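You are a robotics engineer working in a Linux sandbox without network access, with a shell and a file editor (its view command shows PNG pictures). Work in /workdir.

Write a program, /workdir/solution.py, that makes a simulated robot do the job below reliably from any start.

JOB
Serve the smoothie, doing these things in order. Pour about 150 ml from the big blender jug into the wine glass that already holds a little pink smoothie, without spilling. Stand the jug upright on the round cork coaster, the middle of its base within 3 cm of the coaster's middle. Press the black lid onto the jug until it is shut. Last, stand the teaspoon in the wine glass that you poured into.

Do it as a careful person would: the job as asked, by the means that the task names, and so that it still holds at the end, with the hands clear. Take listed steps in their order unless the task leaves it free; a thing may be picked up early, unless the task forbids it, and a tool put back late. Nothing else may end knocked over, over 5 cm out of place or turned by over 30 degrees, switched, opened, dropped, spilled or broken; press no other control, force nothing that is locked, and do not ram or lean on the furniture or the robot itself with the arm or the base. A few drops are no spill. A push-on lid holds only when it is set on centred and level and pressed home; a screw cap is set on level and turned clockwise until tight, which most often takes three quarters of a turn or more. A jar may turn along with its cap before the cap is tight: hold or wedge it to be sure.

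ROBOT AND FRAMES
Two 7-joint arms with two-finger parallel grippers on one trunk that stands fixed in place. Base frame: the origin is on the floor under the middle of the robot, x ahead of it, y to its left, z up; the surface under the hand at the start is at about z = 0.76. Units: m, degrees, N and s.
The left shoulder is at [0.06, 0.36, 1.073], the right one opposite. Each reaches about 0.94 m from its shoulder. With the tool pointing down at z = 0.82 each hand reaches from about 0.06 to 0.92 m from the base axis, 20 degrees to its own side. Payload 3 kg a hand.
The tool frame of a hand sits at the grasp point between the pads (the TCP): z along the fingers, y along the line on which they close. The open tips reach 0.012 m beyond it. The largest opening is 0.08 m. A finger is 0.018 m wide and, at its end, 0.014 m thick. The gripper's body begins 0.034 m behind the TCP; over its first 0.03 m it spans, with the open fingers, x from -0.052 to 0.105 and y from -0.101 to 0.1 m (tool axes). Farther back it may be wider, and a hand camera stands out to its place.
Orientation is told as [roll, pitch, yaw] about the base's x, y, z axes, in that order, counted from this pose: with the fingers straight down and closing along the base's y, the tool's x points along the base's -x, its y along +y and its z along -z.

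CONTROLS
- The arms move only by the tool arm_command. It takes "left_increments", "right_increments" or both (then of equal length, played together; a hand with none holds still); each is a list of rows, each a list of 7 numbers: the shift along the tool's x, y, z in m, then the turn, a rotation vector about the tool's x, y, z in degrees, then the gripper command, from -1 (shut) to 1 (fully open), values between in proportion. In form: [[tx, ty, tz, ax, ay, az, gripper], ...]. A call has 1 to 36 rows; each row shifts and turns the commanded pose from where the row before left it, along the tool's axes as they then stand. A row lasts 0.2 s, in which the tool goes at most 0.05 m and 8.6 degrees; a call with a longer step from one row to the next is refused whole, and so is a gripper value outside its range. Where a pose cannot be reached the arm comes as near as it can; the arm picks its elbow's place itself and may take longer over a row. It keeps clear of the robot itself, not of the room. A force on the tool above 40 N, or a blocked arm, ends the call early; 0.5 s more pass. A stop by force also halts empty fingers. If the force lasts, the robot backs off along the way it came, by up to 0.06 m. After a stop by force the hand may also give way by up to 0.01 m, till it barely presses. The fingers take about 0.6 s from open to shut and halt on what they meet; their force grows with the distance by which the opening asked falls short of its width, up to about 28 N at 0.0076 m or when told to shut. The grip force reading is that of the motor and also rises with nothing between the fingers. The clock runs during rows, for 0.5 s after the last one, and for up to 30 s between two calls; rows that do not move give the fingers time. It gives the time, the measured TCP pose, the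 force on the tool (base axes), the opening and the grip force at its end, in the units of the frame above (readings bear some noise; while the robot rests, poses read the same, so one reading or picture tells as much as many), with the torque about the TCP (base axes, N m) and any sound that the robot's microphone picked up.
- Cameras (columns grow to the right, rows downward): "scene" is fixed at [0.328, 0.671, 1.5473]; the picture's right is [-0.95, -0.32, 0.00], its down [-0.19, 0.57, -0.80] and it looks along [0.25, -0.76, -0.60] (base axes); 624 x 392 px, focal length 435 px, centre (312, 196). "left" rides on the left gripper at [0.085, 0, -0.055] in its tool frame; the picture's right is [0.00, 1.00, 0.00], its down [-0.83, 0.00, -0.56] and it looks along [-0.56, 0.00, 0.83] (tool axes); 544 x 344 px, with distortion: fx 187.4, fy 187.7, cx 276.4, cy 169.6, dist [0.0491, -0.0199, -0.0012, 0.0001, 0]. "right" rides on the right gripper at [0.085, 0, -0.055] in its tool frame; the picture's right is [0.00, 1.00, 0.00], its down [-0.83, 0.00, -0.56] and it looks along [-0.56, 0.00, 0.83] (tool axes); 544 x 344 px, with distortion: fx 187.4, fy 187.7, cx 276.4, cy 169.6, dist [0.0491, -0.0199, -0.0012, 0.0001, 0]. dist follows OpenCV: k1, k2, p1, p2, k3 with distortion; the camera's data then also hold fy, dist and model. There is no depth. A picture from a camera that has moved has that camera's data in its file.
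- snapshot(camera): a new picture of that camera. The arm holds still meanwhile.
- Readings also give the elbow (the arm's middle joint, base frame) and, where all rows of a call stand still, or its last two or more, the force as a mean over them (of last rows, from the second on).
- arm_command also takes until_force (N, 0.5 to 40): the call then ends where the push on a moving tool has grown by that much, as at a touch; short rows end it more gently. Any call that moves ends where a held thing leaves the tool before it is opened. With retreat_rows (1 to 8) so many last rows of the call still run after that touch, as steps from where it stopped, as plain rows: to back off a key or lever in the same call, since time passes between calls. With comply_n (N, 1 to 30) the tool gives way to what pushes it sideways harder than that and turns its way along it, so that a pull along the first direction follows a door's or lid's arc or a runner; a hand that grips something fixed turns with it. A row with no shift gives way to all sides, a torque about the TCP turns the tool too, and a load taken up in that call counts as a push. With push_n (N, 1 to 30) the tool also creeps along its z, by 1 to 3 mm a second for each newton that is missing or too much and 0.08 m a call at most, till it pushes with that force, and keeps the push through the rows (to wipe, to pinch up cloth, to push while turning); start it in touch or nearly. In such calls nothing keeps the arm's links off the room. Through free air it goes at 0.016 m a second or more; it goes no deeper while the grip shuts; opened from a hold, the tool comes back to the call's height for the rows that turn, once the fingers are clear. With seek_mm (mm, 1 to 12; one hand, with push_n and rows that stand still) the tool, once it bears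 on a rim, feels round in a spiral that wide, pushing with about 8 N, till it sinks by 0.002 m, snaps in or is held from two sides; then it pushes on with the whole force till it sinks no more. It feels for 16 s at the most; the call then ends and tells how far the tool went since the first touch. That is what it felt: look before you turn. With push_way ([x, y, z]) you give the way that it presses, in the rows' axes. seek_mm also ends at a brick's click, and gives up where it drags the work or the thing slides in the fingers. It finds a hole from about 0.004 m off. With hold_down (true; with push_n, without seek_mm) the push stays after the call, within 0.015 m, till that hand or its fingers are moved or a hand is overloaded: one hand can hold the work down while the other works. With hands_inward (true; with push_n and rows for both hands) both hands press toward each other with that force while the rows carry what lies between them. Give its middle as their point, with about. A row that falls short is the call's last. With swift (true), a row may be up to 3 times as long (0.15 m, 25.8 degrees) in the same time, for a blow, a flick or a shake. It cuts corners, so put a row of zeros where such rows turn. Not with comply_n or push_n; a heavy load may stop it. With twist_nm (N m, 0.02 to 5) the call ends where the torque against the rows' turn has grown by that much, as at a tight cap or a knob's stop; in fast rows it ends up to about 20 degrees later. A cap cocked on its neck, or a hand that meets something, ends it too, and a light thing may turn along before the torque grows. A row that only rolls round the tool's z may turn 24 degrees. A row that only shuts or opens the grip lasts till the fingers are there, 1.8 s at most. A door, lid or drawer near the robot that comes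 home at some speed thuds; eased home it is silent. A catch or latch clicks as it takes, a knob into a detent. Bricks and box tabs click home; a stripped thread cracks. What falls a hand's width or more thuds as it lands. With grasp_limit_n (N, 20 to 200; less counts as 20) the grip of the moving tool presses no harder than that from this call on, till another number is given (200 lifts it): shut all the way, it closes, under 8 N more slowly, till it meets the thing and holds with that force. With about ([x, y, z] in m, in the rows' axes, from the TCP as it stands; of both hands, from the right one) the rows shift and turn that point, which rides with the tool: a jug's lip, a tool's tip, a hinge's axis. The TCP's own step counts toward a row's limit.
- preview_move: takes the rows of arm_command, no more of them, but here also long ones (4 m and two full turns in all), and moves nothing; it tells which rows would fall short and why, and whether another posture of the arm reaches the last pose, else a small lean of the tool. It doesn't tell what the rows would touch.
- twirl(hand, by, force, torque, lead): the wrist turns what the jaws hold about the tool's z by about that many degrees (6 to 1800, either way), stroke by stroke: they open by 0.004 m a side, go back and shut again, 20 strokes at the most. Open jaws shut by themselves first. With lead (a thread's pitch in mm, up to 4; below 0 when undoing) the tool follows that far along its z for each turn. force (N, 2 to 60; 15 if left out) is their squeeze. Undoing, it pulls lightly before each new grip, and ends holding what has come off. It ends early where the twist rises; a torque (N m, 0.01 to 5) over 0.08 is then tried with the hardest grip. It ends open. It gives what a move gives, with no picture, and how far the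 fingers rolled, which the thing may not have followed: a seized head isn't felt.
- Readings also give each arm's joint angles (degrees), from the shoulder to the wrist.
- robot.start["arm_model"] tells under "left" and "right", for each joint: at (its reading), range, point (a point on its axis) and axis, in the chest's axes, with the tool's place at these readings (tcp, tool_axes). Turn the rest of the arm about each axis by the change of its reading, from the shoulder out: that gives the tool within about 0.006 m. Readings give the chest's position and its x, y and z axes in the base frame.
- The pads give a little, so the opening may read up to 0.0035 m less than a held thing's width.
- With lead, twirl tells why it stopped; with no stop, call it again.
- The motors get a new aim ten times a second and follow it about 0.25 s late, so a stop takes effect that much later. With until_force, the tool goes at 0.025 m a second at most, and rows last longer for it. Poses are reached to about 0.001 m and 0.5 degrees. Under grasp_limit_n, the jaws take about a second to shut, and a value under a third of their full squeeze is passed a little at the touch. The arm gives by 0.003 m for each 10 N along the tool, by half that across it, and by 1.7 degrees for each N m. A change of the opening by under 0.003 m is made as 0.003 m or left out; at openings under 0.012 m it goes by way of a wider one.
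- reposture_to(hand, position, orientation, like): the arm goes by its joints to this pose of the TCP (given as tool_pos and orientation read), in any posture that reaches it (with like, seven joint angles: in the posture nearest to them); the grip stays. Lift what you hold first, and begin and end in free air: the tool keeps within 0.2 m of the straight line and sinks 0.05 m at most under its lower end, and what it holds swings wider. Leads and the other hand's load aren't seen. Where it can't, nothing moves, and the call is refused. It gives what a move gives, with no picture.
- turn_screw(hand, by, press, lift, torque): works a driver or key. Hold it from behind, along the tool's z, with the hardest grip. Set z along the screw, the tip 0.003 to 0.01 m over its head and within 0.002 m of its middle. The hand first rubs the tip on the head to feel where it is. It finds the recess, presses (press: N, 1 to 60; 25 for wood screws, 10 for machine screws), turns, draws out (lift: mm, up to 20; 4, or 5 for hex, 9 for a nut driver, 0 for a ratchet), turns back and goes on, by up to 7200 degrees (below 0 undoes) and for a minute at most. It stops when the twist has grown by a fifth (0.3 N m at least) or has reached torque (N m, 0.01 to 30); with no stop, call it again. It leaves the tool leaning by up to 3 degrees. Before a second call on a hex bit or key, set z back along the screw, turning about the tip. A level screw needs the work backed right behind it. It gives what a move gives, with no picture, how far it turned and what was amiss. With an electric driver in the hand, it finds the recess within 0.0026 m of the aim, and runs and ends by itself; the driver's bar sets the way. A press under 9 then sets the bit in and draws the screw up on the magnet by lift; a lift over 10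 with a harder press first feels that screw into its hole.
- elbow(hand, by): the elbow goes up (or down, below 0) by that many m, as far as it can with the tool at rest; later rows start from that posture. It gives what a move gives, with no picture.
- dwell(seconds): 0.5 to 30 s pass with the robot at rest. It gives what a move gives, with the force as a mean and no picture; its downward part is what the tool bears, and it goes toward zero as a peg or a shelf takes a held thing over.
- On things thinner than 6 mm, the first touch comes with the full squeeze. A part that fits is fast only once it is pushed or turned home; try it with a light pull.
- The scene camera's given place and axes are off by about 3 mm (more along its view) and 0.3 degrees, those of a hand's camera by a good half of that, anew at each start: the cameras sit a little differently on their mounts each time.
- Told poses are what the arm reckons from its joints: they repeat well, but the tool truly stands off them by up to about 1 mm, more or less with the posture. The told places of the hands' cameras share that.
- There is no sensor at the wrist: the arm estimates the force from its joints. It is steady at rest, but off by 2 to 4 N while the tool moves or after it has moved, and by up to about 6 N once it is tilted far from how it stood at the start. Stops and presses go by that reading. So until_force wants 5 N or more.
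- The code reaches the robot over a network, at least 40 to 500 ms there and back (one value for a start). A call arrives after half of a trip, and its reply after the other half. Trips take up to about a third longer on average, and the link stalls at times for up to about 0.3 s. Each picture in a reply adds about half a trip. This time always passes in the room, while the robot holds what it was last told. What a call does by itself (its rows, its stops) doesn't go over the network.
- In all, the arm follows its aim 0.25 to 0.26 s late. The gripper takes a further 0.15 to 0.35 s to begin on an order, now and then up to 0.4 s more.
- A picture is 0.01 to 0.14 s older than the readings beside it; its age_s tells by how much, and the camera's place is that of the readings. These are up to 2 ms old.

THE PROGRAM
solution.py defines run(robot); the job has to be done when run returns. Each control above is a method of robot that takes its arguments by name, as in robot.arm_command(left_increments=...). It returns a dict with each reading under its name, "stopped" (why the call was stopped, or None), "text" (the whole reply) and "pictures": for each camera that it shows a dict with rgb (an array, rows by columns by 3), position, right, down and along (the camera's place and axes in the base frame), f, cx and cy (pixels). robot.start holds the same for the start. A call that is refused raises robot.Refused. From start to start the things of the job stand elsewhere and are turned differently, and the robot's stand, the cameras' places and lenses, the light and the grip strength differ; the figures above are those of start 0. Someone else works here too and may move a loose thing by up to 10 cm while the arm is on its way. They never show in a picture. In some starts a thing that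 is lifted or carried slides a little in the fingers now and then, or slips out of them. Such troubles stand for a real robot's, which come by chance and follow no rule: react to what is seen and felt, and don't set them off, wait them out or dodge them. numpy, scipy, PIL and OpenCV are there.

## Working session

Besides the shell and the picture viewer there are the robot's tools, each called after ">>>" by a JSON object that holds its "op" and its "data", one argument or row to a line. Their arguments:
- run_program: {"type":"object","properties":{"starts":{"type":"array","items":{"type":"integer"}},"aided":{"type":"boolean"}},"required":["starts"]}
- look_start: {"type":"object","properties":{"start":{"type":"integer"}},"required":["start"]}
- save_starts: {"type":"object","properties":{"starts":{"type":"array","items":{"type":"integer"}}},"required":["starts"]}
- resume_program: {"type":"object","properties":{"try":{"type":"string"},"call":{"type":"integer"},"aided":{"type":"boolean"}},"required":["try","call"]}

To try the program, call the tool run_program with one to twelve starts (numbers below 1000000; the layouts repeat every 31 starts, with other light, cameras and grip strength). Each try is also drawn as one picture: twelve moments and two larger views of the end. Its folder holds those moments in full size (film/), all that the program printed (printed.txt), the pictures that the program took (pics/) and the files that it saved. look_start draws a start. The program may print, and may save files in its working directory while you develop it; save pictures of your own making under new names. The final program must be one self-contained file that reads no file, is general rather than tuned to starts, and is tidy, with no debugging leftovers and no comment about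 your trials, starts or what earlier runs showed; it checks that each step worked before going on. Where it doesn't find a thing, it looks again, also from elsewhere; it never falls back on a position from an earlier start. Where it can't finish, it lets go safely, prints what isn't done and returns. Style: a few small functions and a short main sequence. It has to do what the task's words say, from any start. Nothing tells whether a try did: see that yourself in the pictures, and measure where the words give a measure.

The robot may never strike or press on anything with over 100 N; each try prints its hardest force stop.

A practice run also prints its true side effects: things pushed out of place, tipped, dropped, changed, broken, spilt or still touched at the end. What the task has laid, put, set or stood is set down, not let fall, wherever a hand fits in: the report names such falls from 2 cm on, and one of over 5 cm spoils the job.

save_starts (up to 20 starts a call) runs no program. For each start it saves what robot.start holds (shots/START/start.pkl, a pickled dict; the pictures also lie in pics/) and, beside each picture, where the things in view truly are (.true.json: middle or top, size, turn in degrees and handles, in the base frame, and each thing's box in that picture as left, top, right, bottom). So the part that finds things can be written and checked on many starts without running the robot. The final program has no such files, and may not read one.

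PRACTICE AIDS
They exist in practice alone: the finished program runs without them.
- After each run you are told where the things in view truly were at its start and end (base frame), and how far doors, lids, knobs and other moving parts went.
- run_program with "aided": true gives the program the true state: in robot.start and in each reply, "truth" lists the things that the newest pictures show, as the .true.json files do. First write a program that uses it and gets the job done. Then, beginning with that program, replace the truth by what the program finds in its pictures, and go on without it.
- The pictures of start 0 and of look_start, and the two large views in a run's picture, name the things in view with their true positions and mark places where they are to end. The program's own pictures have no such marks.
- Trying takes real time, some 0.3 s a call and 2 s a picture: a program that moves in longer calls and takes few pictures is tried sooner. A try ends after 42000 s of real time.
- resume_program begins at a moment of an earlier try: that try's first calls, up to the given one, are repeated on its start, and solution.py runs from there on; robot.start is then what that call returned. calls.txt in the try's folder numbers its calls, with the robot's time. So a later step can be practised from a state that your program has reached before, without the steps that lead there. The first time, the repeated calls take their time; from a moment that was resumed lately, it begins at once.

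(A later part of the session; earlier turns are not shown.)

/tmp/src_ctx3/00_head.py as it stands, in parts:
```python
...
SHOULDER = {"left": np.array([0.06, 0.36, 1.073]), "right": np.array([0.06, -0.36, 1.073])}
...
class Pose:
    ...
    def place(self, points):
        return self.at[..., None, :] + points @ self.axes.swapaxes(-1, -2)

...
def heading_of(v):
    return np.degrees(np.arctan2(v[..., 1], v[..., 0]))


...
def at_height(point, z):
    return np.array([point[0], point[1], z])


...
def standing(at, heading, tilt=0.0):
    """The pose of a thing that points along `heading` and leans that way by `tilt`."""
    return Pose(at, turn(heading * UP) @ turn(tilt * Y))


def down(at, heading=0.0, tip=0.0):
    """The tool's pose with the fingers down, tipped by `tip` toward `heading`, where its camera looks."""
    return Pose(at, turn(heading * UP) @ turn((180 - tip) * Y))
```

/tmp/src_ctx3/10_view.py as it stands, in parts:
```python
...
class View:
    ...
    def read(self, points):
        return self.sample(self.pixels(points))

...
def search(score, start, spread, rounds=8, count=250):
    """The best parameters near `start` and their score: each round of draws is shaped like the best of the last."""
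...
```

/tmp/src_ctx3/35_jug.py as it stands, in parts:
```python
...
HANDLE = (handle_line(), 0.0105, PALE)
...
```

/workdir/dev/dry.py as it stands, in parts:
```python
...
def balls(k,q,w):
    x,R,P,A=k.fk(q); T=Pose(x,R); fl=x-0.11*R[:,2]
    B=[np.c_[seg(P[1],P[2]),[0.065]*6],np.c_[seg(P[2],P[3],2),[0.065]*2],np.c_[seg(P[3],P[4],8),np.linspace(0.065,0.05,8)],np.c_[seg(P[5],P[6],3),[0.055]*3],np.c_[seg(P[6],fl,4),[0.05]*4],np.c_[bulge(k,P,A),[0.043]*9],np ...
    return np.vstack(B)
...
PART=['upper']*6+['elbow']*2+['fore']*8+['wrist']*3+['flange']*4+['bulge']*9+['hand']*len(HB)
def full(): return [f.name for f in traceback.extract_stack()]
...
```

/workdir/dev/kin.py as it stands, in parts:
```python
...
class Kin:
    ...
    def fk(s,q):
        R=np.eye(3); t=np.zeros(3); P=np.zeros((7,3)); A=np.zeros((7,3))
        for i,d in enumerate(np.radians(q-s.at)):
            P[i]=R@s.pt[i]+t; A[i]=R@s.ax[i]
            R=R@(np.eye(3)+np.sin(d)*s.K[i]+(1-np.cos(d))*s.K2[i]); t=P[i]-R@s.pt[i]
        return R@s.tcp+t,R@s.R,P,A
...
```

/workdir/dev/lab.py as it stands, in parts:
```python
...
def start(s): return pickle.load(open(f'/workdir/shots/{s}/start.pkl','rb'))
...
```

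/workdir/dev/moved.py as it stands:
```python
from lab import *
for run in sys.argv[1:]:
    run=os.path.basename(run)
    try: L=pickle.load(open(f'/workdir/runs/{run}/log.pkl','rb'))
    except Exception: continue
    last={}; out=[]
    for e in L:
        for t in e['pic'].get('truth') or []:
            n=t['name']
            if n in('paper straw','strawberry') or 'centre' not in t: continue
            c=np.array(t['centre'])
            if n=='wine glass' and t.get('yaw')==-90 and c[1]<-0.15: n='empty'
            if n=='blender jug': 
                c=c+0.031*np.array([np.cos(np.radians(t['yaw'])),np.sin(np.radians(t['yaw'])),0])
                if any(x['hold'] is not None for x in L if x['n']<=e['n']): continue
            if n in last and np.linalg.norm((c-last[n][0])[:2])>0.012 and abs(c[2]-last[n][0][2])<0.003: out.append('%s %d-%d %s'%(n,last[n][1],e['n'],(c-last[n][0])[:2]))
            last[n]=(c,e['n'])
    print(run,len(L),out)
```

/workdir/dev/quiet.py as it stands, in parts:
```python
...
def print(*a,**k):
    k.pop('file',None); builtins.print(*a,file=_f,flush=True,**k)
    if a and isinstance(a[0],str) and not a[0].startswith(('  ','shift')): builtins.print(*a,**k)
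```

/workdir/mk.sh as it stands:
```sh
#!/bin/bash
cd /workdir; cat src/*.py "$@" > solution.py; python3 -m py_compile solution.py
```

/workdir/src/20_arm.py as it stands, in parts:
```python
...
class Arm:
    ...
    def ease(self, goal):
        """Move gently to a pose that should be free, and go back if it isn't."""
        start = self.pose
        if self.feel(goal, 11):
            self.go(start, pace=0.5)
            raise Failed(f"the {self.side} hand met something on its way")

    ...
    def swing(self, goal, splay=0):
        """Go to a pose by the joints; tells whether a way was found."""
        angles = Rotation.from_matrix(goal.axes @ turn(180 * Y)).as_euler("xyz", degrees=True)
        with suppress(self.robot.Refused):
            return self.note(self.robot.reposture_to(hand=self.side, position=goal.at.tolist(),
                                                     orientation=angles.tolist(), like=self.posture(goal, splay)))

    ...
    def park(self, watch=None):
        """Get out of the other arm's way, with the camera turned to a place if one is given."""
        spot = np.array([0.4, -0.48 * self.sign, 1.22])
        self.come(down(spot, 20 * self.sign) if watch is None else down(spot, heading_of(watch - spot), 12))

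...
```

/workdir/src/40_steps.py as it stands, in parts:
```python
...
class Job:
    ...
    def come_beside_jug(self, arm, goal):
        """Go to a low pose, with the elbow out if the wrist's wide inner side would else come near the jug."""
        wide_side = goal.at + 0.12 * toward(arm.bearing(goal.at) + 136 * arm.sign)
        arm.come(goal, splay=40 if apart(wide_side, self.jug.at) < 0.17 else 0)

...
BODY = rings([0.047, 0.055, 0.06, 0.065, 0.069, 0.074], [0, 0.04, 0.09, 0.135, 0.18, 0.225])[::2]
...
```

>>> {"op": "run_program", "data": {
  "starts": [191,206,208,211],
  "aided": true
}}

```text
start 191: the program ran to its end; ended at 510 s after 260 calls; force stops 0; side effects: none; picture: runs/053_start191/film.png
truly, at the start (base frame, m): blender jug middle [0.629, 0.09, 0.873], turned 90.0 degrees; wine glass middle [0.81, 0.057, 0.86], turned 76.0 degrees; coaster middle [0.461, 0.139, 0.763], turned -176.0 degrees; teaspoon middle [0.557, -0.319, 0.767], turned 35.0 degrees; wine glass middle [0.725, -0.245, 0.86], turned -90.0 degrees
truly, at the end (base frame, m): blender jug middle [0.437, 0.148, 0.879], turned -11.0 degrees; wine glass middle [0.81, 0.057, 0.86], turned 76.0 degrees; coaster middle [0.463, 0.139, 0.763], turned -175.0 degrees; teaspoon middle [0.797, 0.06, 0.922], turned 1.0 degrees; blender lid middle [0.467, 0.134, 1.0], turned -90.0 degrees
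truly, parts that move: blender speed dial turns from 0 (shut) to 90 (open) degrees: 0 at the start, 0 to 0 on the way, 0 at the end
GLASSWARE 0.32 0.88 [ 0.718 -0.344  0.76 ] [ 0.726 -0.248  0.76 ]
PLACE [0.54 0.02 0.76] -0.5 0.043 0.049 [0.63 0.12 0.76]
DOWN lean [-2. -0.  0.] gap 0.0021
POUR tilt 59.8 missing 150 miss [-0.  2. -1.]
POUR tilt 63.6 missing 110 miss [ 1.  2. -4.]
POUR tilt 67.3 missing 31 miss [-0.  2. -6.]
POUR tilt 68.6 missing 15 miss [-1.  2. -5.]
POUR tilt 69.2 missing 3 miss [ 3. 11. -5.]
PLACE [0.54 0.   0.76] 0.25 0.032 0.014 [0.46 0.14 0.77]
DOWN lean [-1. 55.  0.] gap 0.0020
DOWN lean [-0.  0.  0.] gap 0.0037
JUG OFF COASTER [0.0027 0.0007 0.    ]
LID hold [-0.0031  0.0006  0.0354]
LID sunk 0.0103 [ 0.001  -0.0011 -0.0137] snap
SPOON skew -11 True [array([0.81 , 0.057, 0.76 ]), array([ 0.718, -0.344,  0.76 ]), array([ 0.726, -0.248,  0.76 ])]
Trouble: the right hand was stopped in row 4 (right hand): the held thing left the tool; the commanded pose is now the measured one.
SPOON skew -12 True [array([0.81 , 0.057, 0.76 ]), array([ 0.718, -0.344,  0.76 ]), array([ 0.726, -0.248,  0.76 ])]
REFUSED 244 reposture_to it found no way there; nothing moved 
The smoothie is served.

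start 206: the program ran to its end; ended at 476 s after 247 calls; force stops 0; side effects: none; picture: runs/053_start206/film.png
truly, at the start (base frame, m): blender jug middle [0.57, -0.031, 0.873], turned 90.0 degrees; wine glass middle [0.719, 0.3, 0.86], turned -64.0 degrees; coaster middle [0.444, 0.158, 0.763], turned 12.0 degrees; teaspoon middle [0.47, -0.311, 0.767], turned -29.0 degrees; wine glass middle [0.675, -0.195, 0.86], turned -90.0 degrees; tall glass middle [0.67, -0.295, 0.835], turned -90.0 degrees; blender lid middle [0.478, 0.342, 0.782], turned -90.0 degrees
truly, at the end (base frame, m): blender jug middle [0.414, 0.163, 0.879], turned -6.0 degrees; wine glass middle [0.719, 0.3, 0.86], turned -64.0 degrees; coaster middle [0.444, 0.158, 0.763], turned 12.0 degrees; teaspoon middle [0.708, 0.304, 0.922], turned -26.0 degrees; blender lid middle [0.444, 0.151, 1.0], turned -90.0 degrees
truly, parts that move: blender speed dial turns from 0 (shut) to 90 (open) degrees: 0 at the start, 0 to 0 on the way, 0 at the end; blender pulse button slides from 0 (shut) to 3 (open) mm: -0 at the start, -0 to -0 on the way, -0 at the end
GLASSWARE 0.54 0.81 [ 0.67  -0.292  0.76 ] [ 0.674 -0.196  0.76 ]
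PLACE [0.58 0.14 0.76] 0.25 0.036 0.05 [0.57 0.   0.76]
DOWN lean [-1.  1.  0.] gap -0.0030
POUR tilt 59.9 missing 150 miss [-1. -1. -0.]
POUR tilt 63.2 missing 97 miss [ 1.  1. -4.]
POUR tilt 65.8 missing 40 miss [-2.  2. -6.]
POUR tilt 67.3 missing 23 miss [ 0.  5. -5.]
POUR tilt 68.9 missing 12 miss [-1.  3. -4.]
POUR tilt 70.7 missing -6 miss [ 1.  6. -3.]
PLACE [0.58 0.16 0.76] 0.0 0.038 0.017 [0.44 0.16 0.77]
DOWN lean [-4. 53.  0.] gap 0.0000
DOWN lean [-0. -0.  0.] gap 0.0013
JUG OFF COASTER [0.0028 0.     0.    ]
LID hold [-0.0016 -0.0007  0.0349]
LID sunk 0.0107 [ 0.0018 -0.0014 -0.0133] snap
SPOON skew -1 True [array([0.719, 0.297, 0.76 ]), array([ 0.67 , -0.292,  0.76 ]), array([ 0.674, -0.196,  0.76 ])]
The smoothie is served.

start 208: the program ran to its end; ended at 500 s after 239 calls; force stops 0; side effects: none; picture: runs/053_start208/film.png
truly, at the start (base frame, m): blender jug middle [0.652, -0.085, 0.873], turned 90.0 degrees; wine glass middle [0.785, 0.17, 0.86], turned 145.0 degrees; coaster middle [0.555, 0.119, 0.763], turned -15.0 degrees; teaspoon middle [0.445, -0.073, 0.767], turned -51.0 degrees; wine glass middle [0.725, -0.245, 0.86], turned -90.0 degrees; tall glass middle [0.72, -0.345, 0.835], turned -90.0 degrees
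truly, at the end (base frame, m): blender jug middle [0.53, 0.134, 0.879], turned -24.0 degrees; wine glass middle [0.785, 0.17, 0.86], turned 145.0 degrees; coaster middle [0.556, 0.118, 0.763], turned -15.0 degrees; teaspoon middle [0.772, 0.172, 0.922], turned -18.0 degrees
GLASSWARE 0.57 0.93 [ 0.718 -0.344  0.76 ] [ 0.726 -0.248  0.76 ]
PLACE [0.5  0.   0.76] 1.0 0.03 0.044 [ 0.65 -0.06  0.76]
DOWN lean [ 0. -0.  0.] gap 0.0026
POUR tilt 60.0 missing 150 miss [-1. -0. -0.]
POUR tilt 63.2 missing 129 miss [-1.  1. -5.]
POUR tilt 66.8 missing 69 miss [-1.  2. -8.]
POUR tilt 69.9 missing 23 miss [-0. -1. -4.]
POUR tilt 71.8 missing 14 miss [-0.  0. -2.]
POUR tilt 72.7 missing 0 miss [ 2.  8. -2.]
PLACE [ 0.52 -0.02  0.76] -1.0 0.035 0.025 [0.56 0.12 0.77]
DOWN lean [-1. 55.  0.] gap 0.0003
DOWN lean [-1.  0.  0.] gap 0.0016
JUG OFF COASTER [0.0033 0.0033 0.    ]
LID hold [-0.0008 -0.0003  0.0334]
LID sunk 0.0105 [ 0.0014 -0.0006 -0.0116] snap
SPOON skew 0 True [array([0.784, 0.167, 0.76 ]), array([ 0.718, -0.344,  0.76 ]), array([ 0.726, -0.248,  0.76 ])]
The smoothie is served.

start 211: the program ran to its end; ended at 505 s after 238 calls; force stops 0; side effects: none; picture: runs/053_start211/film.png
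truly, at the start (base frame, m): blender jug middle [0.54, 0.041, 0.873], turned 90.0 degrees; wine glass middle [0.847, 0.157, 0.86], turned 45.0 degrees; coaster middle [0.701, 0.109, 0.763], turned -169.0 degrees; teaspoon middle [0.515, -0.244, 0.767], turned 156.0 degrees; wine glass middle [0.775, -0.245, 0.86], turned -90.0 degrees
truly, at the end (base frame, m): blender jug middle [0.679, 0.135, 0.879], turned -40.0 degrees; wine glass middle [0.847, 0.157, 0.86], turned 45.0 degrees; coaster middle [0.701, 0.108, 0.763], turned -169.0 degrees; teaspoon middle [0.829, 0.161, 0.924], turned -15.0 degrees
GLASSWARE 0.42 0.83 [ 0.77  -0.344  0.76 ] [ 0.774 -0.244  0.76 ]
PLACE [0.54 0.1  0.76] 0.0 0.036 0.043 [0.54 0.08 0.76]
DOWN lean [-1.  1.  0.] gap -0.0000
POUR tilt 59.3 missing 150 miss [ 0. -2. -1.]
POUR tilt 63.6 missing 147 miss [ 0.  1. -4.]
POUR tilt 67.5 missing 93 miss [ 0.  0. -4.]
POUR tilt 71.0 missing 25 miss [ 1.  2. -4.]
POUR tilt 72.9 missing 10 miss [ 1.  3. -2.]
PLACE [0.58 0.04 0.76] 0.0 0.036 0.025 [0.7  0.11 0.77]
DOWN lean [-4. 53.  0.] gap 0.0044
DOWN lean [ 1. -0.  0.] gap 0.0009
JUG OFF COASTER [0.0058 0.0012 0.    ]
LID hold [-0.0022  0.0004  0.035 ]
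LID sunk 0.0105 [ 0.0024 -0.0008 -0.0128] snap
SPOON skew -1 True [array([0.846, 0.158, 0.76 ]), array([ 0.77 , -0.344,  0.76 ]), array([ 0.774, -0.244,  0.76 ])]
REFUSED 222 reposture_to it found no way there; nothing moved 
The smoothie is served.
```

```bash
cd /workdir; grep -n -B8 -A28 "Trouble" runs/053_start191/full.txt | cut -c1-210; python3 dev/moved.py 053_start191 053_start206 053_start208 053_start211; grep -n "take_lid" runs/053_start191/full.txt | cut -c1-190
```

```text
235-  212 416.2 attempt>stand_spoon>take_spoon>close_in>approach>come_beside_jug>come>ease>feel>command r 26 p [0.5586, -0.319, 0.8762] q [15, 11, -10, 137, 4, 32, -203] F [-1.0, 0.5, 1.2] w 0.05 0.1  
236-  213 417.0 attempt>stand_spoon>take_spoon>close_in>approach>come_beside_jug>come>go>command r 1 p [0.5574, -0.3187, 0.8738] q [15, 11, -10, 138, 4, 31, -202] F [-0.4, 0.1, -0.3] w 0.05 0.0  
237-      find_spoon fit 0.35  [ 0.562 -0.317  0.76 ] -144
238-SPOON skew -11 True [array([0.81 , 0.057, 0.76 ]), array([ 0.718, -0.344,  0.76 ]), array([ 0.726, -0.248,  0.76 ])]
239-  215 418.6 attempt>stand_spoon>take_spoon>come>ease>feel>command r 3 p [0.5573, -0.32, 0.8633] q [14, 13, -9, 138, 4, 29, -203] F [-0.2, 0.4, 0.8] w 0.05 0.1  
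240-  216 422.7 attempt>stand_spoon>take_spoon>feel>command r 18 p [0.557, -0.3198, 0.7733] q [-2, 26, 5, 136, -8, 19, -194] F [0.3, 0.0, 0.6] w 0.05 0.1  
241-  217 424.3 attempt>stand_spoon>take_spoon>take>jaws>command r 1 p [0.5571, -0.3197, 0.7736] q [-2, 26, 5, 136, -8, 19, -194] F [0.5, -0.1, 0.7] w 0.0048 28.6  
242-  218 425.5 attempt>stand_spoon>hand_over_spoon>come>rise>go>command r 11 p [0.5566, -0.3201, 0.8873] q [-6, 10, 10, 138, -3, 33, -198] F [-0.5, -0.4, -0.5] w 0.0 20.1 STOP stopped in row 4 (right hand): th
243:Trouble: the right hand was stopped in row 4 (right hand): the held thing left the tool; the commanded pose is now the measured one.
244-  219 426.7 attempt>free_hands>let_go>jaws>command r 1 p [0.5567, -0.3198, 0.8876] q [-6, 10, 10, 138, -3, 33, -198] F [-0.4, -0.4, -0.7] w 0.0604 0.1  
245-  220 428.0 attempt>free_hands>let_go>go>command r 4 p [0.5563, -0.3201, 0.9579] q [-6, 1, 11, 136, 0, 44, -200] F [-0.5, 0.0, -1.5] w 0.0604 0.1  
246-  221 429.8 attempt>free_hands>park>come>rise>go>command r 6 p [0.5569, -0.3201, 1.1797] q [-5, -12, 9, 115, 2, 76, -201] F [0.4, -0.5, -0.2] w 0.0604 0.2  
247-  222 434.4 attempt>free_hands>park>come>swing r 0 p [0.4002, -0.4793, 1.2199] q [-19, -36, 0, 130, 0, 85, -39] F [1.0, 0.7, -0.3] w 0.0604 0.1  
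248-  223 435.3 attempt>stand_spoon>take_spoon>jaws>command r 1 p [0.4003, -0.4793, 1.2199] q [-19, -36, 0, 130, 0, 85, -39] F [1.0, 0.7, -0.3] w 0.0504 0.1  
249-      find_spoon fit 0.72  [ 0.554 -0.321  0.76 ] -144
250-  225 440.2 attempt>stand_spoon>take_spoon>close_in>approach>come_beside_jug>come>swing r 0 p [0.5498, -0.3239, 1.18] q [16, -13, -10, 117, -2, 76, -198] F [-1.5, -0.6, 0.9] w 0.0504 0.0  
251-  226 448.0 attempt>stand_spoon>take_spoon>close_in>approach>come_beside_jug>come>ease>feel>command r 36 p [0.55, -0.3243, 1.0041] q [16, -5, -11, 135, -1, 50, -199] F [-0.2, -0.4, 1.4] w 0.0504 0.0  
252-  227 453.7 attempt>stand_spoon>take_spoon>close_in>approach>come_beside_jug>come>ease>feel>command r 26 p [0.55, -0.3239, 0.8763] q [15, 10, -10, 139, 3, 31, -202] F [-0.5, 0.1, 1.1] w 0.0504 0.0  
253-  228 454.6 attempt>stand_spoon>take_spoon>close_in>approach>come_beside_jug>come>go>command r 1 p [0.5496, -0.3244, 0.8739] q [15, 10, -10, 139, 3, 31, -202] F [-0.7, 0.1, 0.8] w 0.0504 0.1  
254-      find_spoon fit 0.36  [ 0.553 -0.322  0.76 ] -144
255-SPOON skew -12 True [array([0.81 , 0.057, 0.76 ]), array([ 0.718, -0.344,  0.76 ]), array([ 0.726, -0.248,  0.76 ])]
256-  230 456.2 attempt>stand_spoon>take_spoon>come>ease>feel>command r 3 p [0.5496, -0.3247, 0.8626] q [14, 12, -10, 139, 4, 29, -203] F [-0.1, -0.5, 0.7] w 0.0504 0.1  
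257-  231 460.4 attempt>stand_spoon>take_spoon>feel>command r 18 p [0.5495, -0.3243, 0.7729] q [-2, 26, 5, 137, -7, 17, -195] F [0.5, 0.0, 0.8] w 0.0504 0.0  
258-  232 461.7 attempt>stand_spoon>take_spoon>take>jaws>command r 1 p [0.5493, -0.3244, 0.7736] q [-3, 26, 6, 137, -7, 17, -195] F [1.1, 0.6, 3.2] w 0.002 27.8  
259-  233 464.5 attempt>stand_spoon>hand_over_spoon>come>rise>go>command r 11 p [0.5502, -0.3254, 1.1792] q [-6, -13, 9, 117, 2, 76, -202] F [0.2, -0.1, -1.6] w 0.002 28.0  
260-  234 468.6 attempt>stand_spoon>hand_over_spoon>come>swing r 0 p [0.5202, -0.0002, 1.1796] q [68, -13, -33, 127, 50, 37, -81] F [1.8, -1.8, -2.2] w 0.002 28.2  
261-  235 469.6 attempt>stand_spoon>hand_over_spoon>come>go>command r 2 p [0.5199, 0.0003, 1.1498] q [69, -11, -34, 129, 54, 35, -85] F [-0.3, -0.4, -2.0] w 0.002 28.0  
262-  236 470.8 attempt>stand_spoon>hand_over_spoon>jaws>command l 1 p [0.4005, 0.4799, 1.2194] q [-18, -35, -1, 130, 0, 85, -39] F [-0.3, 0.1, 0.0] w 0.04 0.0  
263-  237 474.3 attempt>stand_spoon>hand_over_spoon>come>swing l 0 p [0.5359, 0.0901, 1.2174] q [59, -11, -42, 117, 51, 71, 80] F [-0.7, 0.9, 0.0] w 0.04 0.1  
264-  238 475.6 attempt>stand_spoon>hand_over_spoon>go>command l 4 p [0.5285, 0.0417, 1.1833] q [61, -7, -39, 119, 56, 66, 77] F [-1.2, 1.1, 0.0] w 0.04 0.1  
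265-  239 476.8 attempt>stand_spoon>hand_over_spoon>take>jaws>command l 1 p [0.5281, 0.0417, 1.1835] q [61, -7, -39, 119, 56, 65, 77] F [0.6, 1.8, -0.4] w 0.0032 28.2  
266-  240 478.1 attempt>stand_spoon>hand_over_spoon>let_go>jaws>command r 1 p [0.5199, 0.0002, 1.1503] q [69, -11, -34, 129, 54, 35, -86] F [0.4, -0.1, -2.5] w 0.048 0.0  
267-  241 479.5 attempt>stand_spoon>hand_over_spoon>let_go>go>command r 4 p [0.5105, -0.0525, 1.1951] q [62, -21, -32, 132, 43, 39, -78] F [0.6, 0.0, -2.1] w 0.048 0.0  
268-  242 481.0 attempt>stand_spoon>hand_over_spoon>go>command l 5 p [0.5281, 0.1928, 1.2434] q [53, -17, -46, 117, 44, 81, 79] F [-0.2, 1.3, 1.0] w 0.0028 27.7  
269-  243 484.1 attempt>stand_spoon>hand_over_spoon>park>come>swing r 0 p [0.4003, -0.4797, 1.2199] q [-18, -36, -1, 131, 0, 85, -39] F [1.0, 0.8, -0.2] w 0.048 0.1  
270-REFUSED 244 reposture_to it found no way there; nothing moved 
271-  245 489.2 attempt>stand_spoon>close_in>approach>come>swing l 0 p [0.6733, 0.1116, 1.2499] q [22, 24, 0, 59, 0, 97, -45] F [-0.8, 1.0, 0.0] w 0.0028 27.6  
053_start191 77 []
053_start206 81 []
053_start208 73 []
053_start211 73 []
203:  181 343.7 attempt>shut_jug>take_lid>park>come>rise>go>command l 3 p [0.467, 0.1408, 1.1806] q [22, -18, 6, 121, 2, 76, 27] F [-0.5, 1.8, 0.1] w 0.0596 0.0  
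204:  182 346.0 attempt>shut_jug>take_lid>park>come>swing l 0 p [0.4003, 0.4803, 1.2196] q [-18, -36, -1, 130, 0, 85, -39] F [0.3, -0.3, -0.5] w 0.0596 0.0  
205:  183 347.2 attempt>shut_jug>take_lid>jaws>command l 1 p [0.4005, 0.48, 1.2197] q [-18, -36, -1, 130, -1, 85, -39] F [-0.1, 0.4, -0.8] w 0.0796 0.1  
207:  185 349.9 attempt>shut_jug>take_lid>close_in>approach>come_beside_jug>come>swing l 0 p [0.5281, 0.3034, 1.1796] q [-17, -18, 21, 120, 6, 76, 28] F [1.4, 2.6, -0.9] w 0.0796 0.1  
208:  186 357.7 attempt>shut_jug>take_lid>close_in>approach>come_beside_jug>come>ease>feel>command l 36 p [0.5278, 0.3036, 0.9998] q [-16, -8, 23, 139, 4, 49, 31] F [1.8, 2.3, 1.4] w 0.0796 
209:  187 362.7 attempt>shut_jug>take_lid>close_in>approach>come_beside_jug>come>ease>feel>command l 22 p [0.5281, 0.3041, 0.8896] q [-16, 6, 22, 143, -4, 32, 37] F [2.2, 1.0, -0.4] w 0.0796
211:  189 363.6 attempt>shut_jug>take_lid>go>command l 1 p [0.5249, 0.2982, 0.8753] q [-15, 8, 22, 144, -6, 29, 39] F [1.0, 1.0, 1.4] w 0.0796 0.0  
212:  190 367.6 attempt>shut_jug>take_lid>ease>feel>command l 17 p [0.525, 0.298, 0.7954] q [-10, 21, 15, 142, -17, 19, 47] F [0.3, 0.8, 1.5] w 0.0796 0.3  
213:  191 368.9 attempt>shut_jug>take_lid>take>jaws>command l 1 p [0.5249, 0.298, 0.7954] q [-10, 21, 15, 142, -17, 19, 47] F [0.2, 0.8, 1.4] w 0.0392 27.7  
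```

View /workdir/runs/053_start191/film.png

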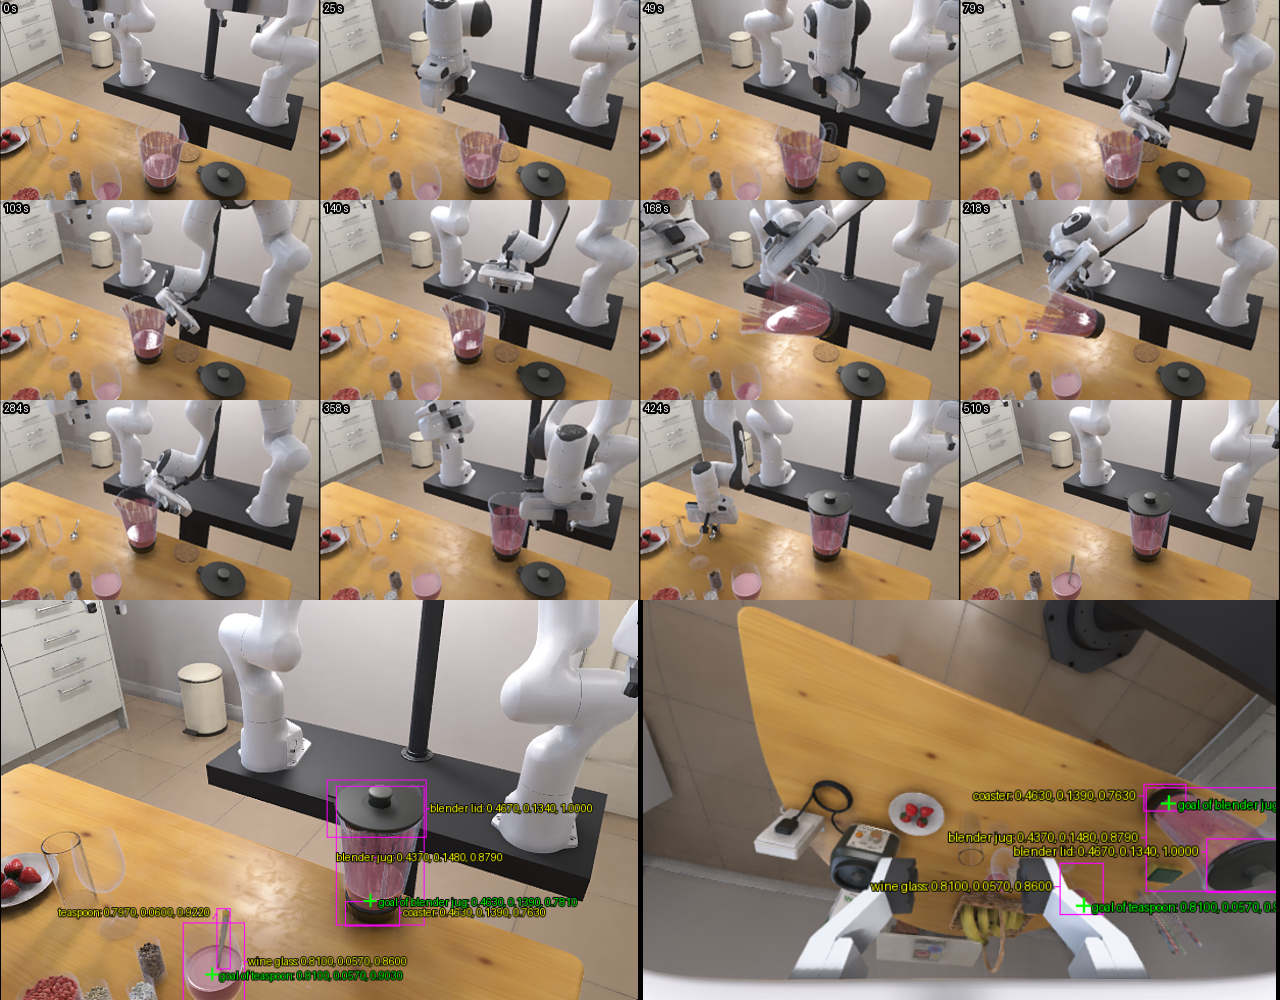

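```bash
cd /workdir/dev; export OMP_NUM_THREADS=1; grep -h "take_lid.*\(swing l 0 p \[0.[45][0-9]*, 0.[23]\|take>jaws\)" ../runs/053_*/full.txt | cut -c1-190; cat > /tmp/b3.py <<'E'
import sys,re; sys.path.insert(0,'/workdir/dev')
from dry import *
for run in sys.argv[1:]:
    n=int(run.split('start')[1])%31; k=Kin(start(n),'left'); t=open(f'/workdir/runs/{run}/full.txt').read().split('\n'); jug=None; best=(9,)
    for l in t:
        m=re.search(r'jug_in_place fit \S+\s+\[(.*)\] (\S+)',l)
        if m: jug=standing(np.array(m[1].split(),float),float(m[2]))
        m=re.search(r'take_lid.* l \d+ p (\[.*?\]) q (\[.*?\])',l)
        if m:
            q=np.array(eval(m[2]),float); B=balls(k,q,0.08); J=np.vstack([jug.place(BODY),jug.place(HANDLE[0])]); d=(np.linalg.norm(B[:,None,:3]-J,axis=-1)-B[:,None,3]).min(1)
            x,R,P,A=k.fk(q); best=min(best,(d.min().round(3),PART[d.argmin()],str(q),round(heading_of(x-P[5])-heading_of(x-SHOULDER['left']))))
    print(run,best)
E
python3 /tmp/b3.py 053_start191 053_start206 053_start208 053_start211 052_start160 052_start163 052_start167
```

```text
  185 349.9 attempt>shut_jug>take_lid>close_in>approach>come_beside_jug>come>swing l 0 p [0.5281, 0.3034, 1.1796] q [-17, -18, 21, 120, 6, 76, 28] F [1.4, 2.6, -0.9] w 0.0796 0.1  
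  191 368.9 attempt>shut_jug>take_lid>take>jaws>command l 1 p [0.5249, 0.298, 0.7954] q [-10, 21, 15, 142, -17, 19, 47] F [0.2, 0.8, 1.4] w 0.0392 27.7  
  190 353.2 attempt>shut_jug>take_lid>close_in>approach>come_beside_jug>come>swing l 0 p [0.479, 0.3541, 1.1801] q [-28, -28, 23, 128, 11, 78, -9] F [0.9, 0.4, 1.0] w 0.08 0.0  
  196 373.2 attempt>shut_jug>take_lid>take>jaws>command l 1 p [0.4764, 0.3532, 0.7949] q [-25, 16, 21, 151, -23, 15, 18] F [0.0, 0.1, 1.5] w 0.0393 23.0  
  181 377.0 attempt>shut_jug>take_lid>close_in>approach>come_beside_jug>come>swing l 0 p [0.5266, 0.302, 1.1801] q [-16, -18, 20, 120, 6, 76, 11] F [-2.6, -0.1, 0.2] w 0.08 0.1  
  187 396.7 attempt>shut_jug>take_lid>take>jaws>command l 1 p [0.5261, 0.3019, 0.7934] q [-10, 21, 14, 142, -16, 18, 28] F [-1.5, 0.1, -0.4] w 0.0376 28.9  
  179 370.4 attempt>shut_jug>take_lid>close_in>approach>come_beside_jug>come>swing l 0 p [0.577, 0.3027, 1.1808] q [3, -8, 3, 111, 1, 76, -15] F [0.5, 0.1, 0.0] w 0.0795 0.1  
  185 391.6 attempt>shut_jug>take_lid>take>jaws>command l 1 p [0.5762, 0.3014, 0.795] q [4, 25, 2, 132, -2, 22, -13] F [-0.4, -0.1, 0.9] w 0.0389 32.3  
053_start191 (np.float64(0.003), 'bulge', '[-10.  21.  15. 142. -17.  19.  47.]', -12)
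053_start206 (np.float64(0.026), 'hand', '[-28.   0.  29. 154.   0.  26.   1.]', 0)
053_start208 (np.float64(0.01), 'hand', '[-15.   5.  22. 143.  -4.  32.  19.]', -2)
053_start211 (np.float64(0.044), 'hand', '[  3.  12.   3. 133.  -1.  35. -14.]', -1)
052_start160 (np.float64(0.001), 'bulge', '[  0.  17.   7. 142.  -5.  21.  35.]', -4)
052_start163 (np.float64(0.024), 'bulge', '[  8.  21.   5. 140.  -4.  19.  16.]', -4)
052_start167 (np.float64(0.041), 'hand', '[ -5.   2.  19. 151.  -2.  27.  16.]', -1)
```

```bash
cd /workdir; cat dev/x22.py | head -20; cat dev/quiet.py; cat dev/log.py; cat > dev/x23.py <<'E'


def run(robot):
    left, right = Arm(robot, "left"), Arm(robot, "right")
    def tell(arm, what):
        r = robot.dwell(seconds=0.5)
        print(what, np.round(r[arm.side + "_tool_pos"], 3), np.round(r[arm.side + "_joint angles"]).tolist(), np.round(r[arm.side + "_elbow"], 2))
    left.park(); right.park()
    for arm, at, heading in ((left, [0.528, 0.30], -20), (left, [0.48, 0.34], -20), (right, [0.5, -0.15], 0)):
        for splay in (60, 80, 110):
            arm.park()
            arm.swing(down(at_height(at, 1.18), heading), splay)
            tell(arm, f"{arm.side} {splay} high")
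            arm.ease(down(at_height(at, 0.89), heading))
            tell(arm, "   hover")
            arm.ease(down(at_height(at, 0.825 if arm is left else 0.79), heading))
            tell(arm, "   low")
        arm.park()
E
./mk.sh dev/x23.py
```

```text
def _tell(job,tag):
    l=job.left; v=job.right.look(); t=_t([v],'blender jug'); J=jugfull(t) if t.get('tilt',0)>=1 else true_jug([v]); g=J.inverse()@l.pose
    r=l.robot.last
    bar=(l.pose.inverse()@J).place(handle_line()); k=np.clip(np.argmin(np.linalg.norm(bar,axis=1)),1,23); d=unit(bar[k+1]-bar[k-1]); c=bar[k]-d*bar[k,0]/d[0]
    z=g.axes[:,2]; job.skew=np.degrees(np.arctan2(z[0],z[1]))
    P=g.place(np.array([[-0.02,0.08,-0.034]]))[0]; gap=np.hypot(P[0],P[1])-0.0516-0.091*P[2]
    print('T',tag,'lean %.0f %.0f'%tuple(J.lean[:2]),'w%.0f sk%.0f dip%.0f ro%.0f z%.0f h%.0f gap%.0f'%(l.width*1000,job.skew,np.degrees(np.arcsin(z[2])),np.degrees(np.arcsin(g.axes[2,1])),c[2]*1000,g.at[2]*1000,gap*1000))
    l.hold=l.pose.inverse()@J
    return J
def sg(roll,skew,dip,short=0.003,h=0.145): return Pose([-0.119,-short,h], turn(-skew*UP)@turn(dip*X)@turn(-roll*Y)@np.c_[UP,X,Y])
def _cycle(job,stand,cand,pre,legs=8):
    l=job.left; J=true_jug([job.right.look()]); grip=J@sg(*cand)
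    print('== cand',cand,pre)
    l.go(grip.backed(0.05)); print('T touch',l.feel(grip,10)); l.take(J,(0.015,0.06),None); job.aloft=True; _tell(job,'grip')
    l.command(l.rows([Pose(l.pose.at+0.03*UP,turn(pre*J.axes[:,0])@l.pose.axes)],0.15)); _tell(job,'lift')
    for k in range(legs):
        l.command(l.rows([l.pose+(0.14 if k%2==0 else -0.14)*UP],0.5)); _tell(job,'leg %d'%k)
        if l.width<0.001: raise Failed('lost')
        if job.skew>17: break

import builtins
_f=open('full.txt','w')
def print(*a,**k):
    k.pop('file',None); builtins.print(*a,file=_f,flush=True,**k)
    if a and isinstance(a[0],str) and not a[0].startswith(('  ','shift')): builtins.print(*a,**k)

# ---- practice only: logging
import pickle, sys, traceback
np.set_printoptions(precision=4, suppress=True, linewidth=200)
LOG=[]; ARMS={}; NCALL=[0]
def _stack(): return '>'.join(f.name for f in traceback.extract_stack() if f.name not in('<module>','_stack','call','look','run','_run','<lambda>','<listcomp>') and 'solution' in f.filename)
class Spy:
    def __init__(s,r): s.r=r; s.start=r.start; s.Refused=r.Refused; s.last=r.start
    def __getattr__(s,n):
        def call(**kw):
            NCALL[0]+=1
            try: r=getattr(s.r,n)(**kw)
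            except s.r.Refused as e: print('REFUSED',NCALL[0],n,e,str(kw)[:0]); raise
            s.last={**s.last,**r}
            if n=='snapshot':
                p=r['pictures'][kw['camera']]; p['truth']=r.get('truth'); p['n']=NCALL[0]
                LOG.append(dict(n=NCALL[0],cam=kw['camera'],where=_stack(),r={k:v for k,v in s.last.items() if k not in('pictures','text','arm_model')},pic={k:v for k,v in p.items() if k!='rgb'},shift=ARMS[kw['camera']].shift if kw['camera'] in ARMS else None,hold=None if 'left' not in ARMS or ARMS['left'].hold is None else (ARMS['left'].hold.at,ARMS['left'].hold.axes)))
            elif n!='preview_move':
                h=kw.get('hand') or ('right' if 'right_increments' in kw else 'left')
                print('  %3d %5.1f'%(NCALL[0],r['time']),_stack(),h[0],len(kw.get(h+'_increments',[])),'p',r[h+'_tool_pos'],'q',[round(x) for x in r[h+'_joint angles']],'F',r[h+'_contact_force'],'w',r[h+'_gripper_width'],r[h+'_gripper_force'],r.get('stopped') and 'STOP '+r['stopped'][:70] or '',r.get('heard') and 'HEARD %s'%r['heard'] or '')
            return r
        return call
_init=Arm.__init__
def _i(s,robot,side): _init(s,robot,side); ARMS[side]=s; print('shift',side,s.shift)
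Arm.__init__=_i
_run=run
def run(robot):
    try: _run(Spy(robot))
    except Exception as e: print('FAILED',repr(e)); traceback.print_exc(file=sys.stdout)
    finally: pickle.dump(LOG,open('log.pkl','wb'))
FIT=[0]
def believed(pose,fit,least):
    FIT[0]=fit; name=sys._getframe(1).f_code.co_name; p=pose[0] if isinstance(pose,tuple) else pose
    print('      %s fit %.2f'%(name,fit),'' if fit>least else 'NO',p.at.round(3),'%.0f'%p.heading)
    return pose if fit>least else None
```

>>> {"op": "run_program", "data": {
  "starts": [5],
  "aided": true
}}

```text
start 5: the program ran to its end; ended at 281 s after 85 calls; force stops 0; side effects: none; picture: runs/054_start5/film.png
truly, at the start (base frame, m): blender jug middle [0.629, 0.09, 0.873], turned 90.0 degrees; wine glass middle [0.81, 0.057, 0.86], turned 76.0 degrees; coaster middle [0.461, 0.139, 0.763], turned -175.0 degrees; teaspoon middle [0.557, -0.319, 0.767], turned 35.0 degrees
truly, at the end (base frame, m): blender jug middle [0.629, 0.09, 0.873], turned 90.0 degrees; wine glass middle [0.81, 0.057, 0.86], turned 76.0 degrees; coaster middle [0.461, 0.139, 0.763], turned -175.0 degrees; teaspoon middle [0.557, -0.319, 0.767], turned 35.0 degrees
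.0, -21.0, 38.0, 120.0, 13.0, 78.0, -24.0] [0.05 0.29 1.39]
   hover [0.528 0.3   0.891] [-37.0, 7.0, 43.0, 143.0, -10.0, 32.0, -6.0] [0.17 0.38 1.38]
   low [0.528 0.3   0.825] [-32.0, 19.0, 35.0, 142.0, -27.0, 25.0, 7.0] [0.23 0.41 1.35]
left 80 high [0.528 0.3   1.18 ] [-52.0, -27.0, 49.0, 119.0, 20.0, 80.0, -30.0] [0.05 0.25 1.38]
   hover [0.529 0.3   0.89 ] [-58.0, 13.0, 64.0, 142.0, -20.0, 33.0, 2.0] [0.18 0.41 1.37]
   low [0.528 0.3   0.826] [-44.0, 23.0, 46.0, 140.0, -38.0, 28.0, 14.0] [0.23 0.44 1.34]
left 110 high [0.528 0.3   1.18 ] [-92.0, 44.0, 120.0, 118.0, -37.0, 89.0, 18.0] [0.12 0.55 1.33]
   hover [0.528 0.3   0.891] [-77.0, 44.0, 82.0, 138.0, -59.0, 53.0, 28.0] [0.19 0.56 1.29]
   low [0.528 0.3   0.825] [-68.0, 47.0, 70.0, 137.0, -68.0, 48.0, 32.0] [0.23 0.56 1.27]
left 60 high [0.48 0.34 1.18] [-37.0, -31.0, 32.0, 128.0, 16.0, 79.0, -32.0] [0.   0.26 1.38]
   hover [0.48  0.34  0.891] [-40.0, -3.0, 44.0, 152.0, 4.0, 30.0, -20.0] [0.13 0.34 1.39]
   low [0.48  0.34  0.825] [-39.0, 13.0, 37.0, 151.0, -23.0, 20.0, -0.0] [0.19 0.4  1.37]
left 80 high [0.48 0.34 1.18] [-49.0, -35.0, 41.0, 127.0, 22.0, 82.0, -38.0] [0.01 0.22 1.37]
   hover [0.48 0.34 0.89] [-66.0, -5.0, 71.0, 152.0, 9.0, 30.0, -24.0] [0.13 0.33 1.39]
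   low [0.481 0.339 0.825] [-54.0, 17.0, 50.0, 150.0, -35.0, 22.0, 8.0] [0.2  0.44 1.36]
left 110 high [0.48 0.34 1.18] [-74.0, -54.0, 52.0, 125.0, 40.0, 93.0, -54.0] [0.06 0.12 1.3 ]
   hover [0.48  0.34  0.891] [-82.0, -53.0, 90.0, 147.0, 67.0, 59.0, -62.0] [0.11 0.1  1.26]
   low [0.48  0.34  0.825] [-91.0, -53.0, 103.0, 145.0, 76.0, 54.0, -68.0] [0.14 0.1  1.25]
right 60 high [ 0.5  -0.15  1.18] [-24.0, -19.0, 43.0, 117.0, 13.0, 78.0, 15.0] [ 0.04 -0.29  1.39]
   hover [ 0.5   -0.15   0.891] [-24.0, 11.0, 48.0, 140.0, -14.0, 34.0, 36.0] [ 0.19 -0.35  1.37]
   low [ 0.5  -0.15  0.79] [-11.0, 27.0, 31.0, 137.0, -36.0, 24.0, 51.0] [ 0.27 -0.36  1.32]
right 80 high [ 0.5  -0.15  1.18] [-41.0, -27.0, 55.0, 116.0, 22.0, 80.0, 7.0] [ 0.03 -0.24  1.38]
   hover [ 0.5  -0.15  0.89] [-88.0, -19.0, 115.0, 139.0, 29.0, 37.0, 5.0] [ 0.13 -0.22  1.36]
   low [ 0.5   -0.15   0.789] [-106.0, -33.0, 137.0, 135.0, 50.0, 29.0, -9.0] [ 0.17 -0.16  1.31]
right 110 high [ 0.5  -0.15  1.18] [-76.0, 37.0, 118.0, 115.0, -32.0, 85.0, 52.0] [ 0.17 -0.5   1.35]
   hover [ 0.5   -0.15   0.891] [-53.0, 36.0, 77.0, 136.0, -50.0, 47.0, 60.0] [ 0.24 -0.47  1.32]
   low [ 0.5  -0.15  0.79] [-37.0, 43.0, 56.0, 133.0, -64.0, 39.0, 69.0] [ 0.3  -0.46  1.27]
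```

```bash
cd /workdir; sed -i 's/splay=40 if/splay=60 if/' src/40_steps.py; for r in 191 206 208; do echo == $r; grep -A3 -B3 "^POUR" runs/053_start$r/full.txt | grep -v "^--" | grep -v "follow" | cut -c1-170 | tail -22; done; ls dev/p1[0-9].py dev/t_level.py; head -12 dev/aid.py
```

```text
== 191
      held tilt 59.8 tcp [-120.   -2.  144.]
      measure_glass fit 0.97  [0.81  0.057 0.76 ] 0
POUR tilt 59.8 missing 150 miss [-0.  2. -1.]
   92 185.5 attempt>pour>pour_dashes>dash>command l 19 p [0.6712, 0.1534, 1.1253] q [20, 14, 16, 109, -85, 80, -113] F [1.1, 1.0, -16.9] w 0.0192 28.1  
      held tilt 63.6 tcp [-120.   -4.  143.]
      measure_glass fit 0.97  [0.81  0.056 0.76 ] 0
POUR tilt 63.6 missing 110 miss [ 1.  2. -4.]
   95 191.8 attempt>pour>pour_dashes>dash>command l 19 p [0.6815, 0.1494, 1.1341] q [20, 16, 16, 106, -84, 81, -119] F [0.9, 0.2, -16.5] w 0.0192 28.1  
      held tilt 67.3 tcp [-120.   -3.  144.]
      measure_glass fit 0.96  [0.81  0.057 0.76 ] 0
POUR tilt 67.3 missing 31 miss [-0.  2. -6.]
   98 196.6 attempt>pour>pour_dashes>dash>command l 10 p [0.6855, 0.1478, 1.1346] q [21, 17, 16, 104, -84, 81, -122] F [0.0, 0.3, -14.4] w 0.0192 28.3  
      held tilt 68.6 tcp [-120.   -3.  144.]
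      measure_glass fit 0.95  [0.81  0.057 0.76 ] 0
POUR tilt 68.6 missing 15 miss [-1.  2. -5.]
  101 201.1 attempt>pour>pour_dashes>dash>command l 9 p [0.6892, 0.146, 1.1363] q [21, 18, 16, 103, -83, 82, -124] F [1.0, -0.4, -15.2] w 0.0192 28.3  
      held tilt 69.2 tcp [-120.   -2.  144.]
      measure_glass fit 0.95  [0.81  0.057 0.76 ] 0
POUR tilt 69.2 missing 3 miss [ 3. 11. -5.]
  104 204.9 attempt>pour>carry>go>command l 4 p [0.6623, 0.162, 1.132] q [21, 14, 16, 109, -83, 84, -110] F [2.3, 0.9, -15.7] w 0.0192 28.3  
  105 206.8 attempt>stand_jug>put_down>park>come>rise>go>command r 3 p [0.7333, -0.165, 1.1791] q [-19, 20, 30, 90, 43, 64, -90] F [-0.3, -0.5, -1.7] w 0.066 0.1  
  106 209.1 attempt>stand_jug>put_down>park>come>swing r 0 p [0.4002, -0.4799, 1.2203] q [-28, -35, 2, 130, 13, 87, -100] F [1.1, 1.2, -1.0] w 0.066 0.2  
== 206
      held tilt 63.2 tcp [-120.   -6.  149.]
      measure_glass fit 0.93  [0.718 0.297 0.76 ] 0
POUR tilt 63.2 missing 97 miss [ 1.  1. -4.]
  103 202.4 attempt>pour>pour_dashes>dash>command l 19 p [0.5697, 0.344, 1.1343] q [48, -8, -23, 136, -86, 84, -112] F [-0.4, -1.8, -9.7] w 0.0192 22.8  
      held tilt 65.8 tcp [-120.   -6.  149.]
      measure_glass fit 0.93  [0.719 0.296 0.76 ] 0
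POUR tilt 65.8 missing 40 miss [-2.  2. -6.]
  106 207.3 attempt>pour>pour_dashes>dash>command l 12 p [0.573, 0.3433, 1.1349] q [47, -7, -22, 135, -85, 84, -114] F [-0.5, -2.9, -10.2] w 0.0192 22.9  
      held tilt 67.3 tcp [-120.   -6.  150.]
      measure_glass fit 0.92  [0.719 0.296 0.76 ] 0
POUR tilt 67.3 missing 23 miss [ 0.  5. -5.]
  109 211.9 attempt>pour>pour_dashes>dash>command l 9 p [0.5775, 0.3462, 1.1363] q [46, -7, -22, 134, -85, 83, -116] F [0.2, -3.2, -9.1] w 0.0192 23.1  
      held tilt 68.9 tcp [-121.   -7.  149.]
      measure_glass fit 0.92  [0.718 0.297 0.76 ] 0
POUR tilt 68.9 missing 12 miss [-1.  3. -4.]
  112 216.1 attempt>pour>pour_dashes>dash>command l 9 p [0.5824, 0.3459, 1.1392] q [46, -6, -22, 133, -84, 83, -119] F [0.1, -2.8, -10.6] w 0.0192 22.5  
      held tilt 70.7 tcp [-120.   -6.  149.]
      measure_glass fit 0.92  [0.719 0.297 0.76 ] 0
POUR tilt 70.7 missing -6 miss [ 1.  6. -3.]
  115 219.5 attempt>pour>carry>go>command l 4 p [0.549, 0.3504, 1.1334] q [53, -10, -26, 139, -87, 90, -103] F [0.8, -3.1, -11.2] w 0.0192 22.5  
  116 221.8 attempt>stand_jug>put_down>park>come>rise>go>command r 4 p [0.6457, 0.0245, 1.1815] q [0, 19, 27, 90, 45, 64, -90] F [-0.5, 0.9, -2.5] w 0.0658 0.1  
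  117 224.1 attempt>stand_jug>put_down>park>come>swing r 0 p [0.3998, -0.4794, 1.2203] q [-26, -33, 0, 129, 12, 89, -111] F [0.5, 1.0, -1.4] w 0.0658 0.1  
== 208
      held tilt 63.2 tcp [-121.   -3.  143.]
      measure_glass fit 0.91  [0.784 0.166 0.76 ] 0
POUR tilt 63.2 missing 129 miss [-1.  1. -5.]
   92 203.7 attempt>pour>pour_dashes>dash>command l 19 p [0.6413, 0.2413, 1.1351] q [24, 5, 6, 120, -83, 78, -115] F [1.3, 0.9, -19.1] w 0.0193 29.1  
      held tilt 66.8 tcp [-121.   -3.  143.]
      measure_glass fit 0.88  [0.784 0.167 0.76 ] 0
POUR tilt 66.8 missing 69 miss [-1.  2. -8.]
   95 209.8 attempt>pour>pour_dashes>dash>command l 15 p [0.6471, 0.2403, 1.1372] q [24, 6, 6, 118, -82, 79, -118] F [1.5, 0.8, -17.5] w 0.0193 29.2  
      held tilt 69.9 tcp [-122.   -2.  142.]
      measure_glass fit 0.86  [0.784 0.167 0.76 ] 0
POUR tilt 69.9 missing 23 miss [-0. -1. -4.]
   98 214.7 attempt>pour>pour_dashes>dash>command l 9 p [0.6521, 0.2374, 1.1388] q [24, 7, 6, 117, -82, 79, -121] F [-0.8, 1.3, -17.4] w 0.0193 29.1  
      held tilt 71.8 tcp [-121.   -3.  142.]
      measure_glass fit 0.86  [0.784 0.167 0.76 ] 0
POUR tilt 71.8 missing 14 miss [-0.  0. -2.]
  101 219.2 attempt>pour>pour_dashes>dash>command l 9 p [0.6567, 0.2348, 1.1424] q [24, 8, 6, 115, -81, 80, -124] F [0.4, 0.5, -18.1] w 0.0193 29.1  
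      held tilt 72.7 tcp [-122.   -3.  143.]
      measure_glass fit 0.87  [0.784 0.167 0.76 ] 0
POUR tilt 72.7 missing 0 miss [ 2.  8. -2.]
  104 223.1 attempt>pour>carry>go>command l 5 p [0.6233, 0.2543, 1.1324] q [24, 2, 6, 124, -82, 79, -106] F [0.4, 1.5, -17.9] w 0.0193 29.5  
  105 224.7 attempt>stand_jug>put_down>park>come>rise>go>command r 4 p [0.6994, -0.0775, 1.1788] q [-16, 20, 36, 91, 41, 62, -90] F [3.6, 0.9, 2.2] w 0.0663 0.0  
  106 227.0 attempt>stand_jug>put_down>park>come>swing r 0 p [0.3996, -0.4801, 1.2201] q [-28, -34, 1, 130, 13, 88, -105] F [2.7, 0.8, 0.6] w 0.0663 0.1  
dev/p10.py
dev/p11.py
dev/p12.py
dev/p13.py
dev/p14.py
dev/p15.py
dev/p16.py
dev/p17.py
dev/p18.py
dev/p19.py
dev/t_level.py

# ---- practice only: truth in place of the finders
def _t(views,name,ok=lambda t:True):
    for v in views:
        for t in v.picture['truth'] or []:
            if t['name']==name and ok(t): return t
def jugfull(t):
    from scipy.optimize import least_squares
    c=np.array(t['centre']); d=np.array(t['handles'][0])-c
    M=lambda x: turn(x[0]*UP)@turn(x[1]*Y)@turn(x[2]*X)
    def res(x):
        R=M(x)
```

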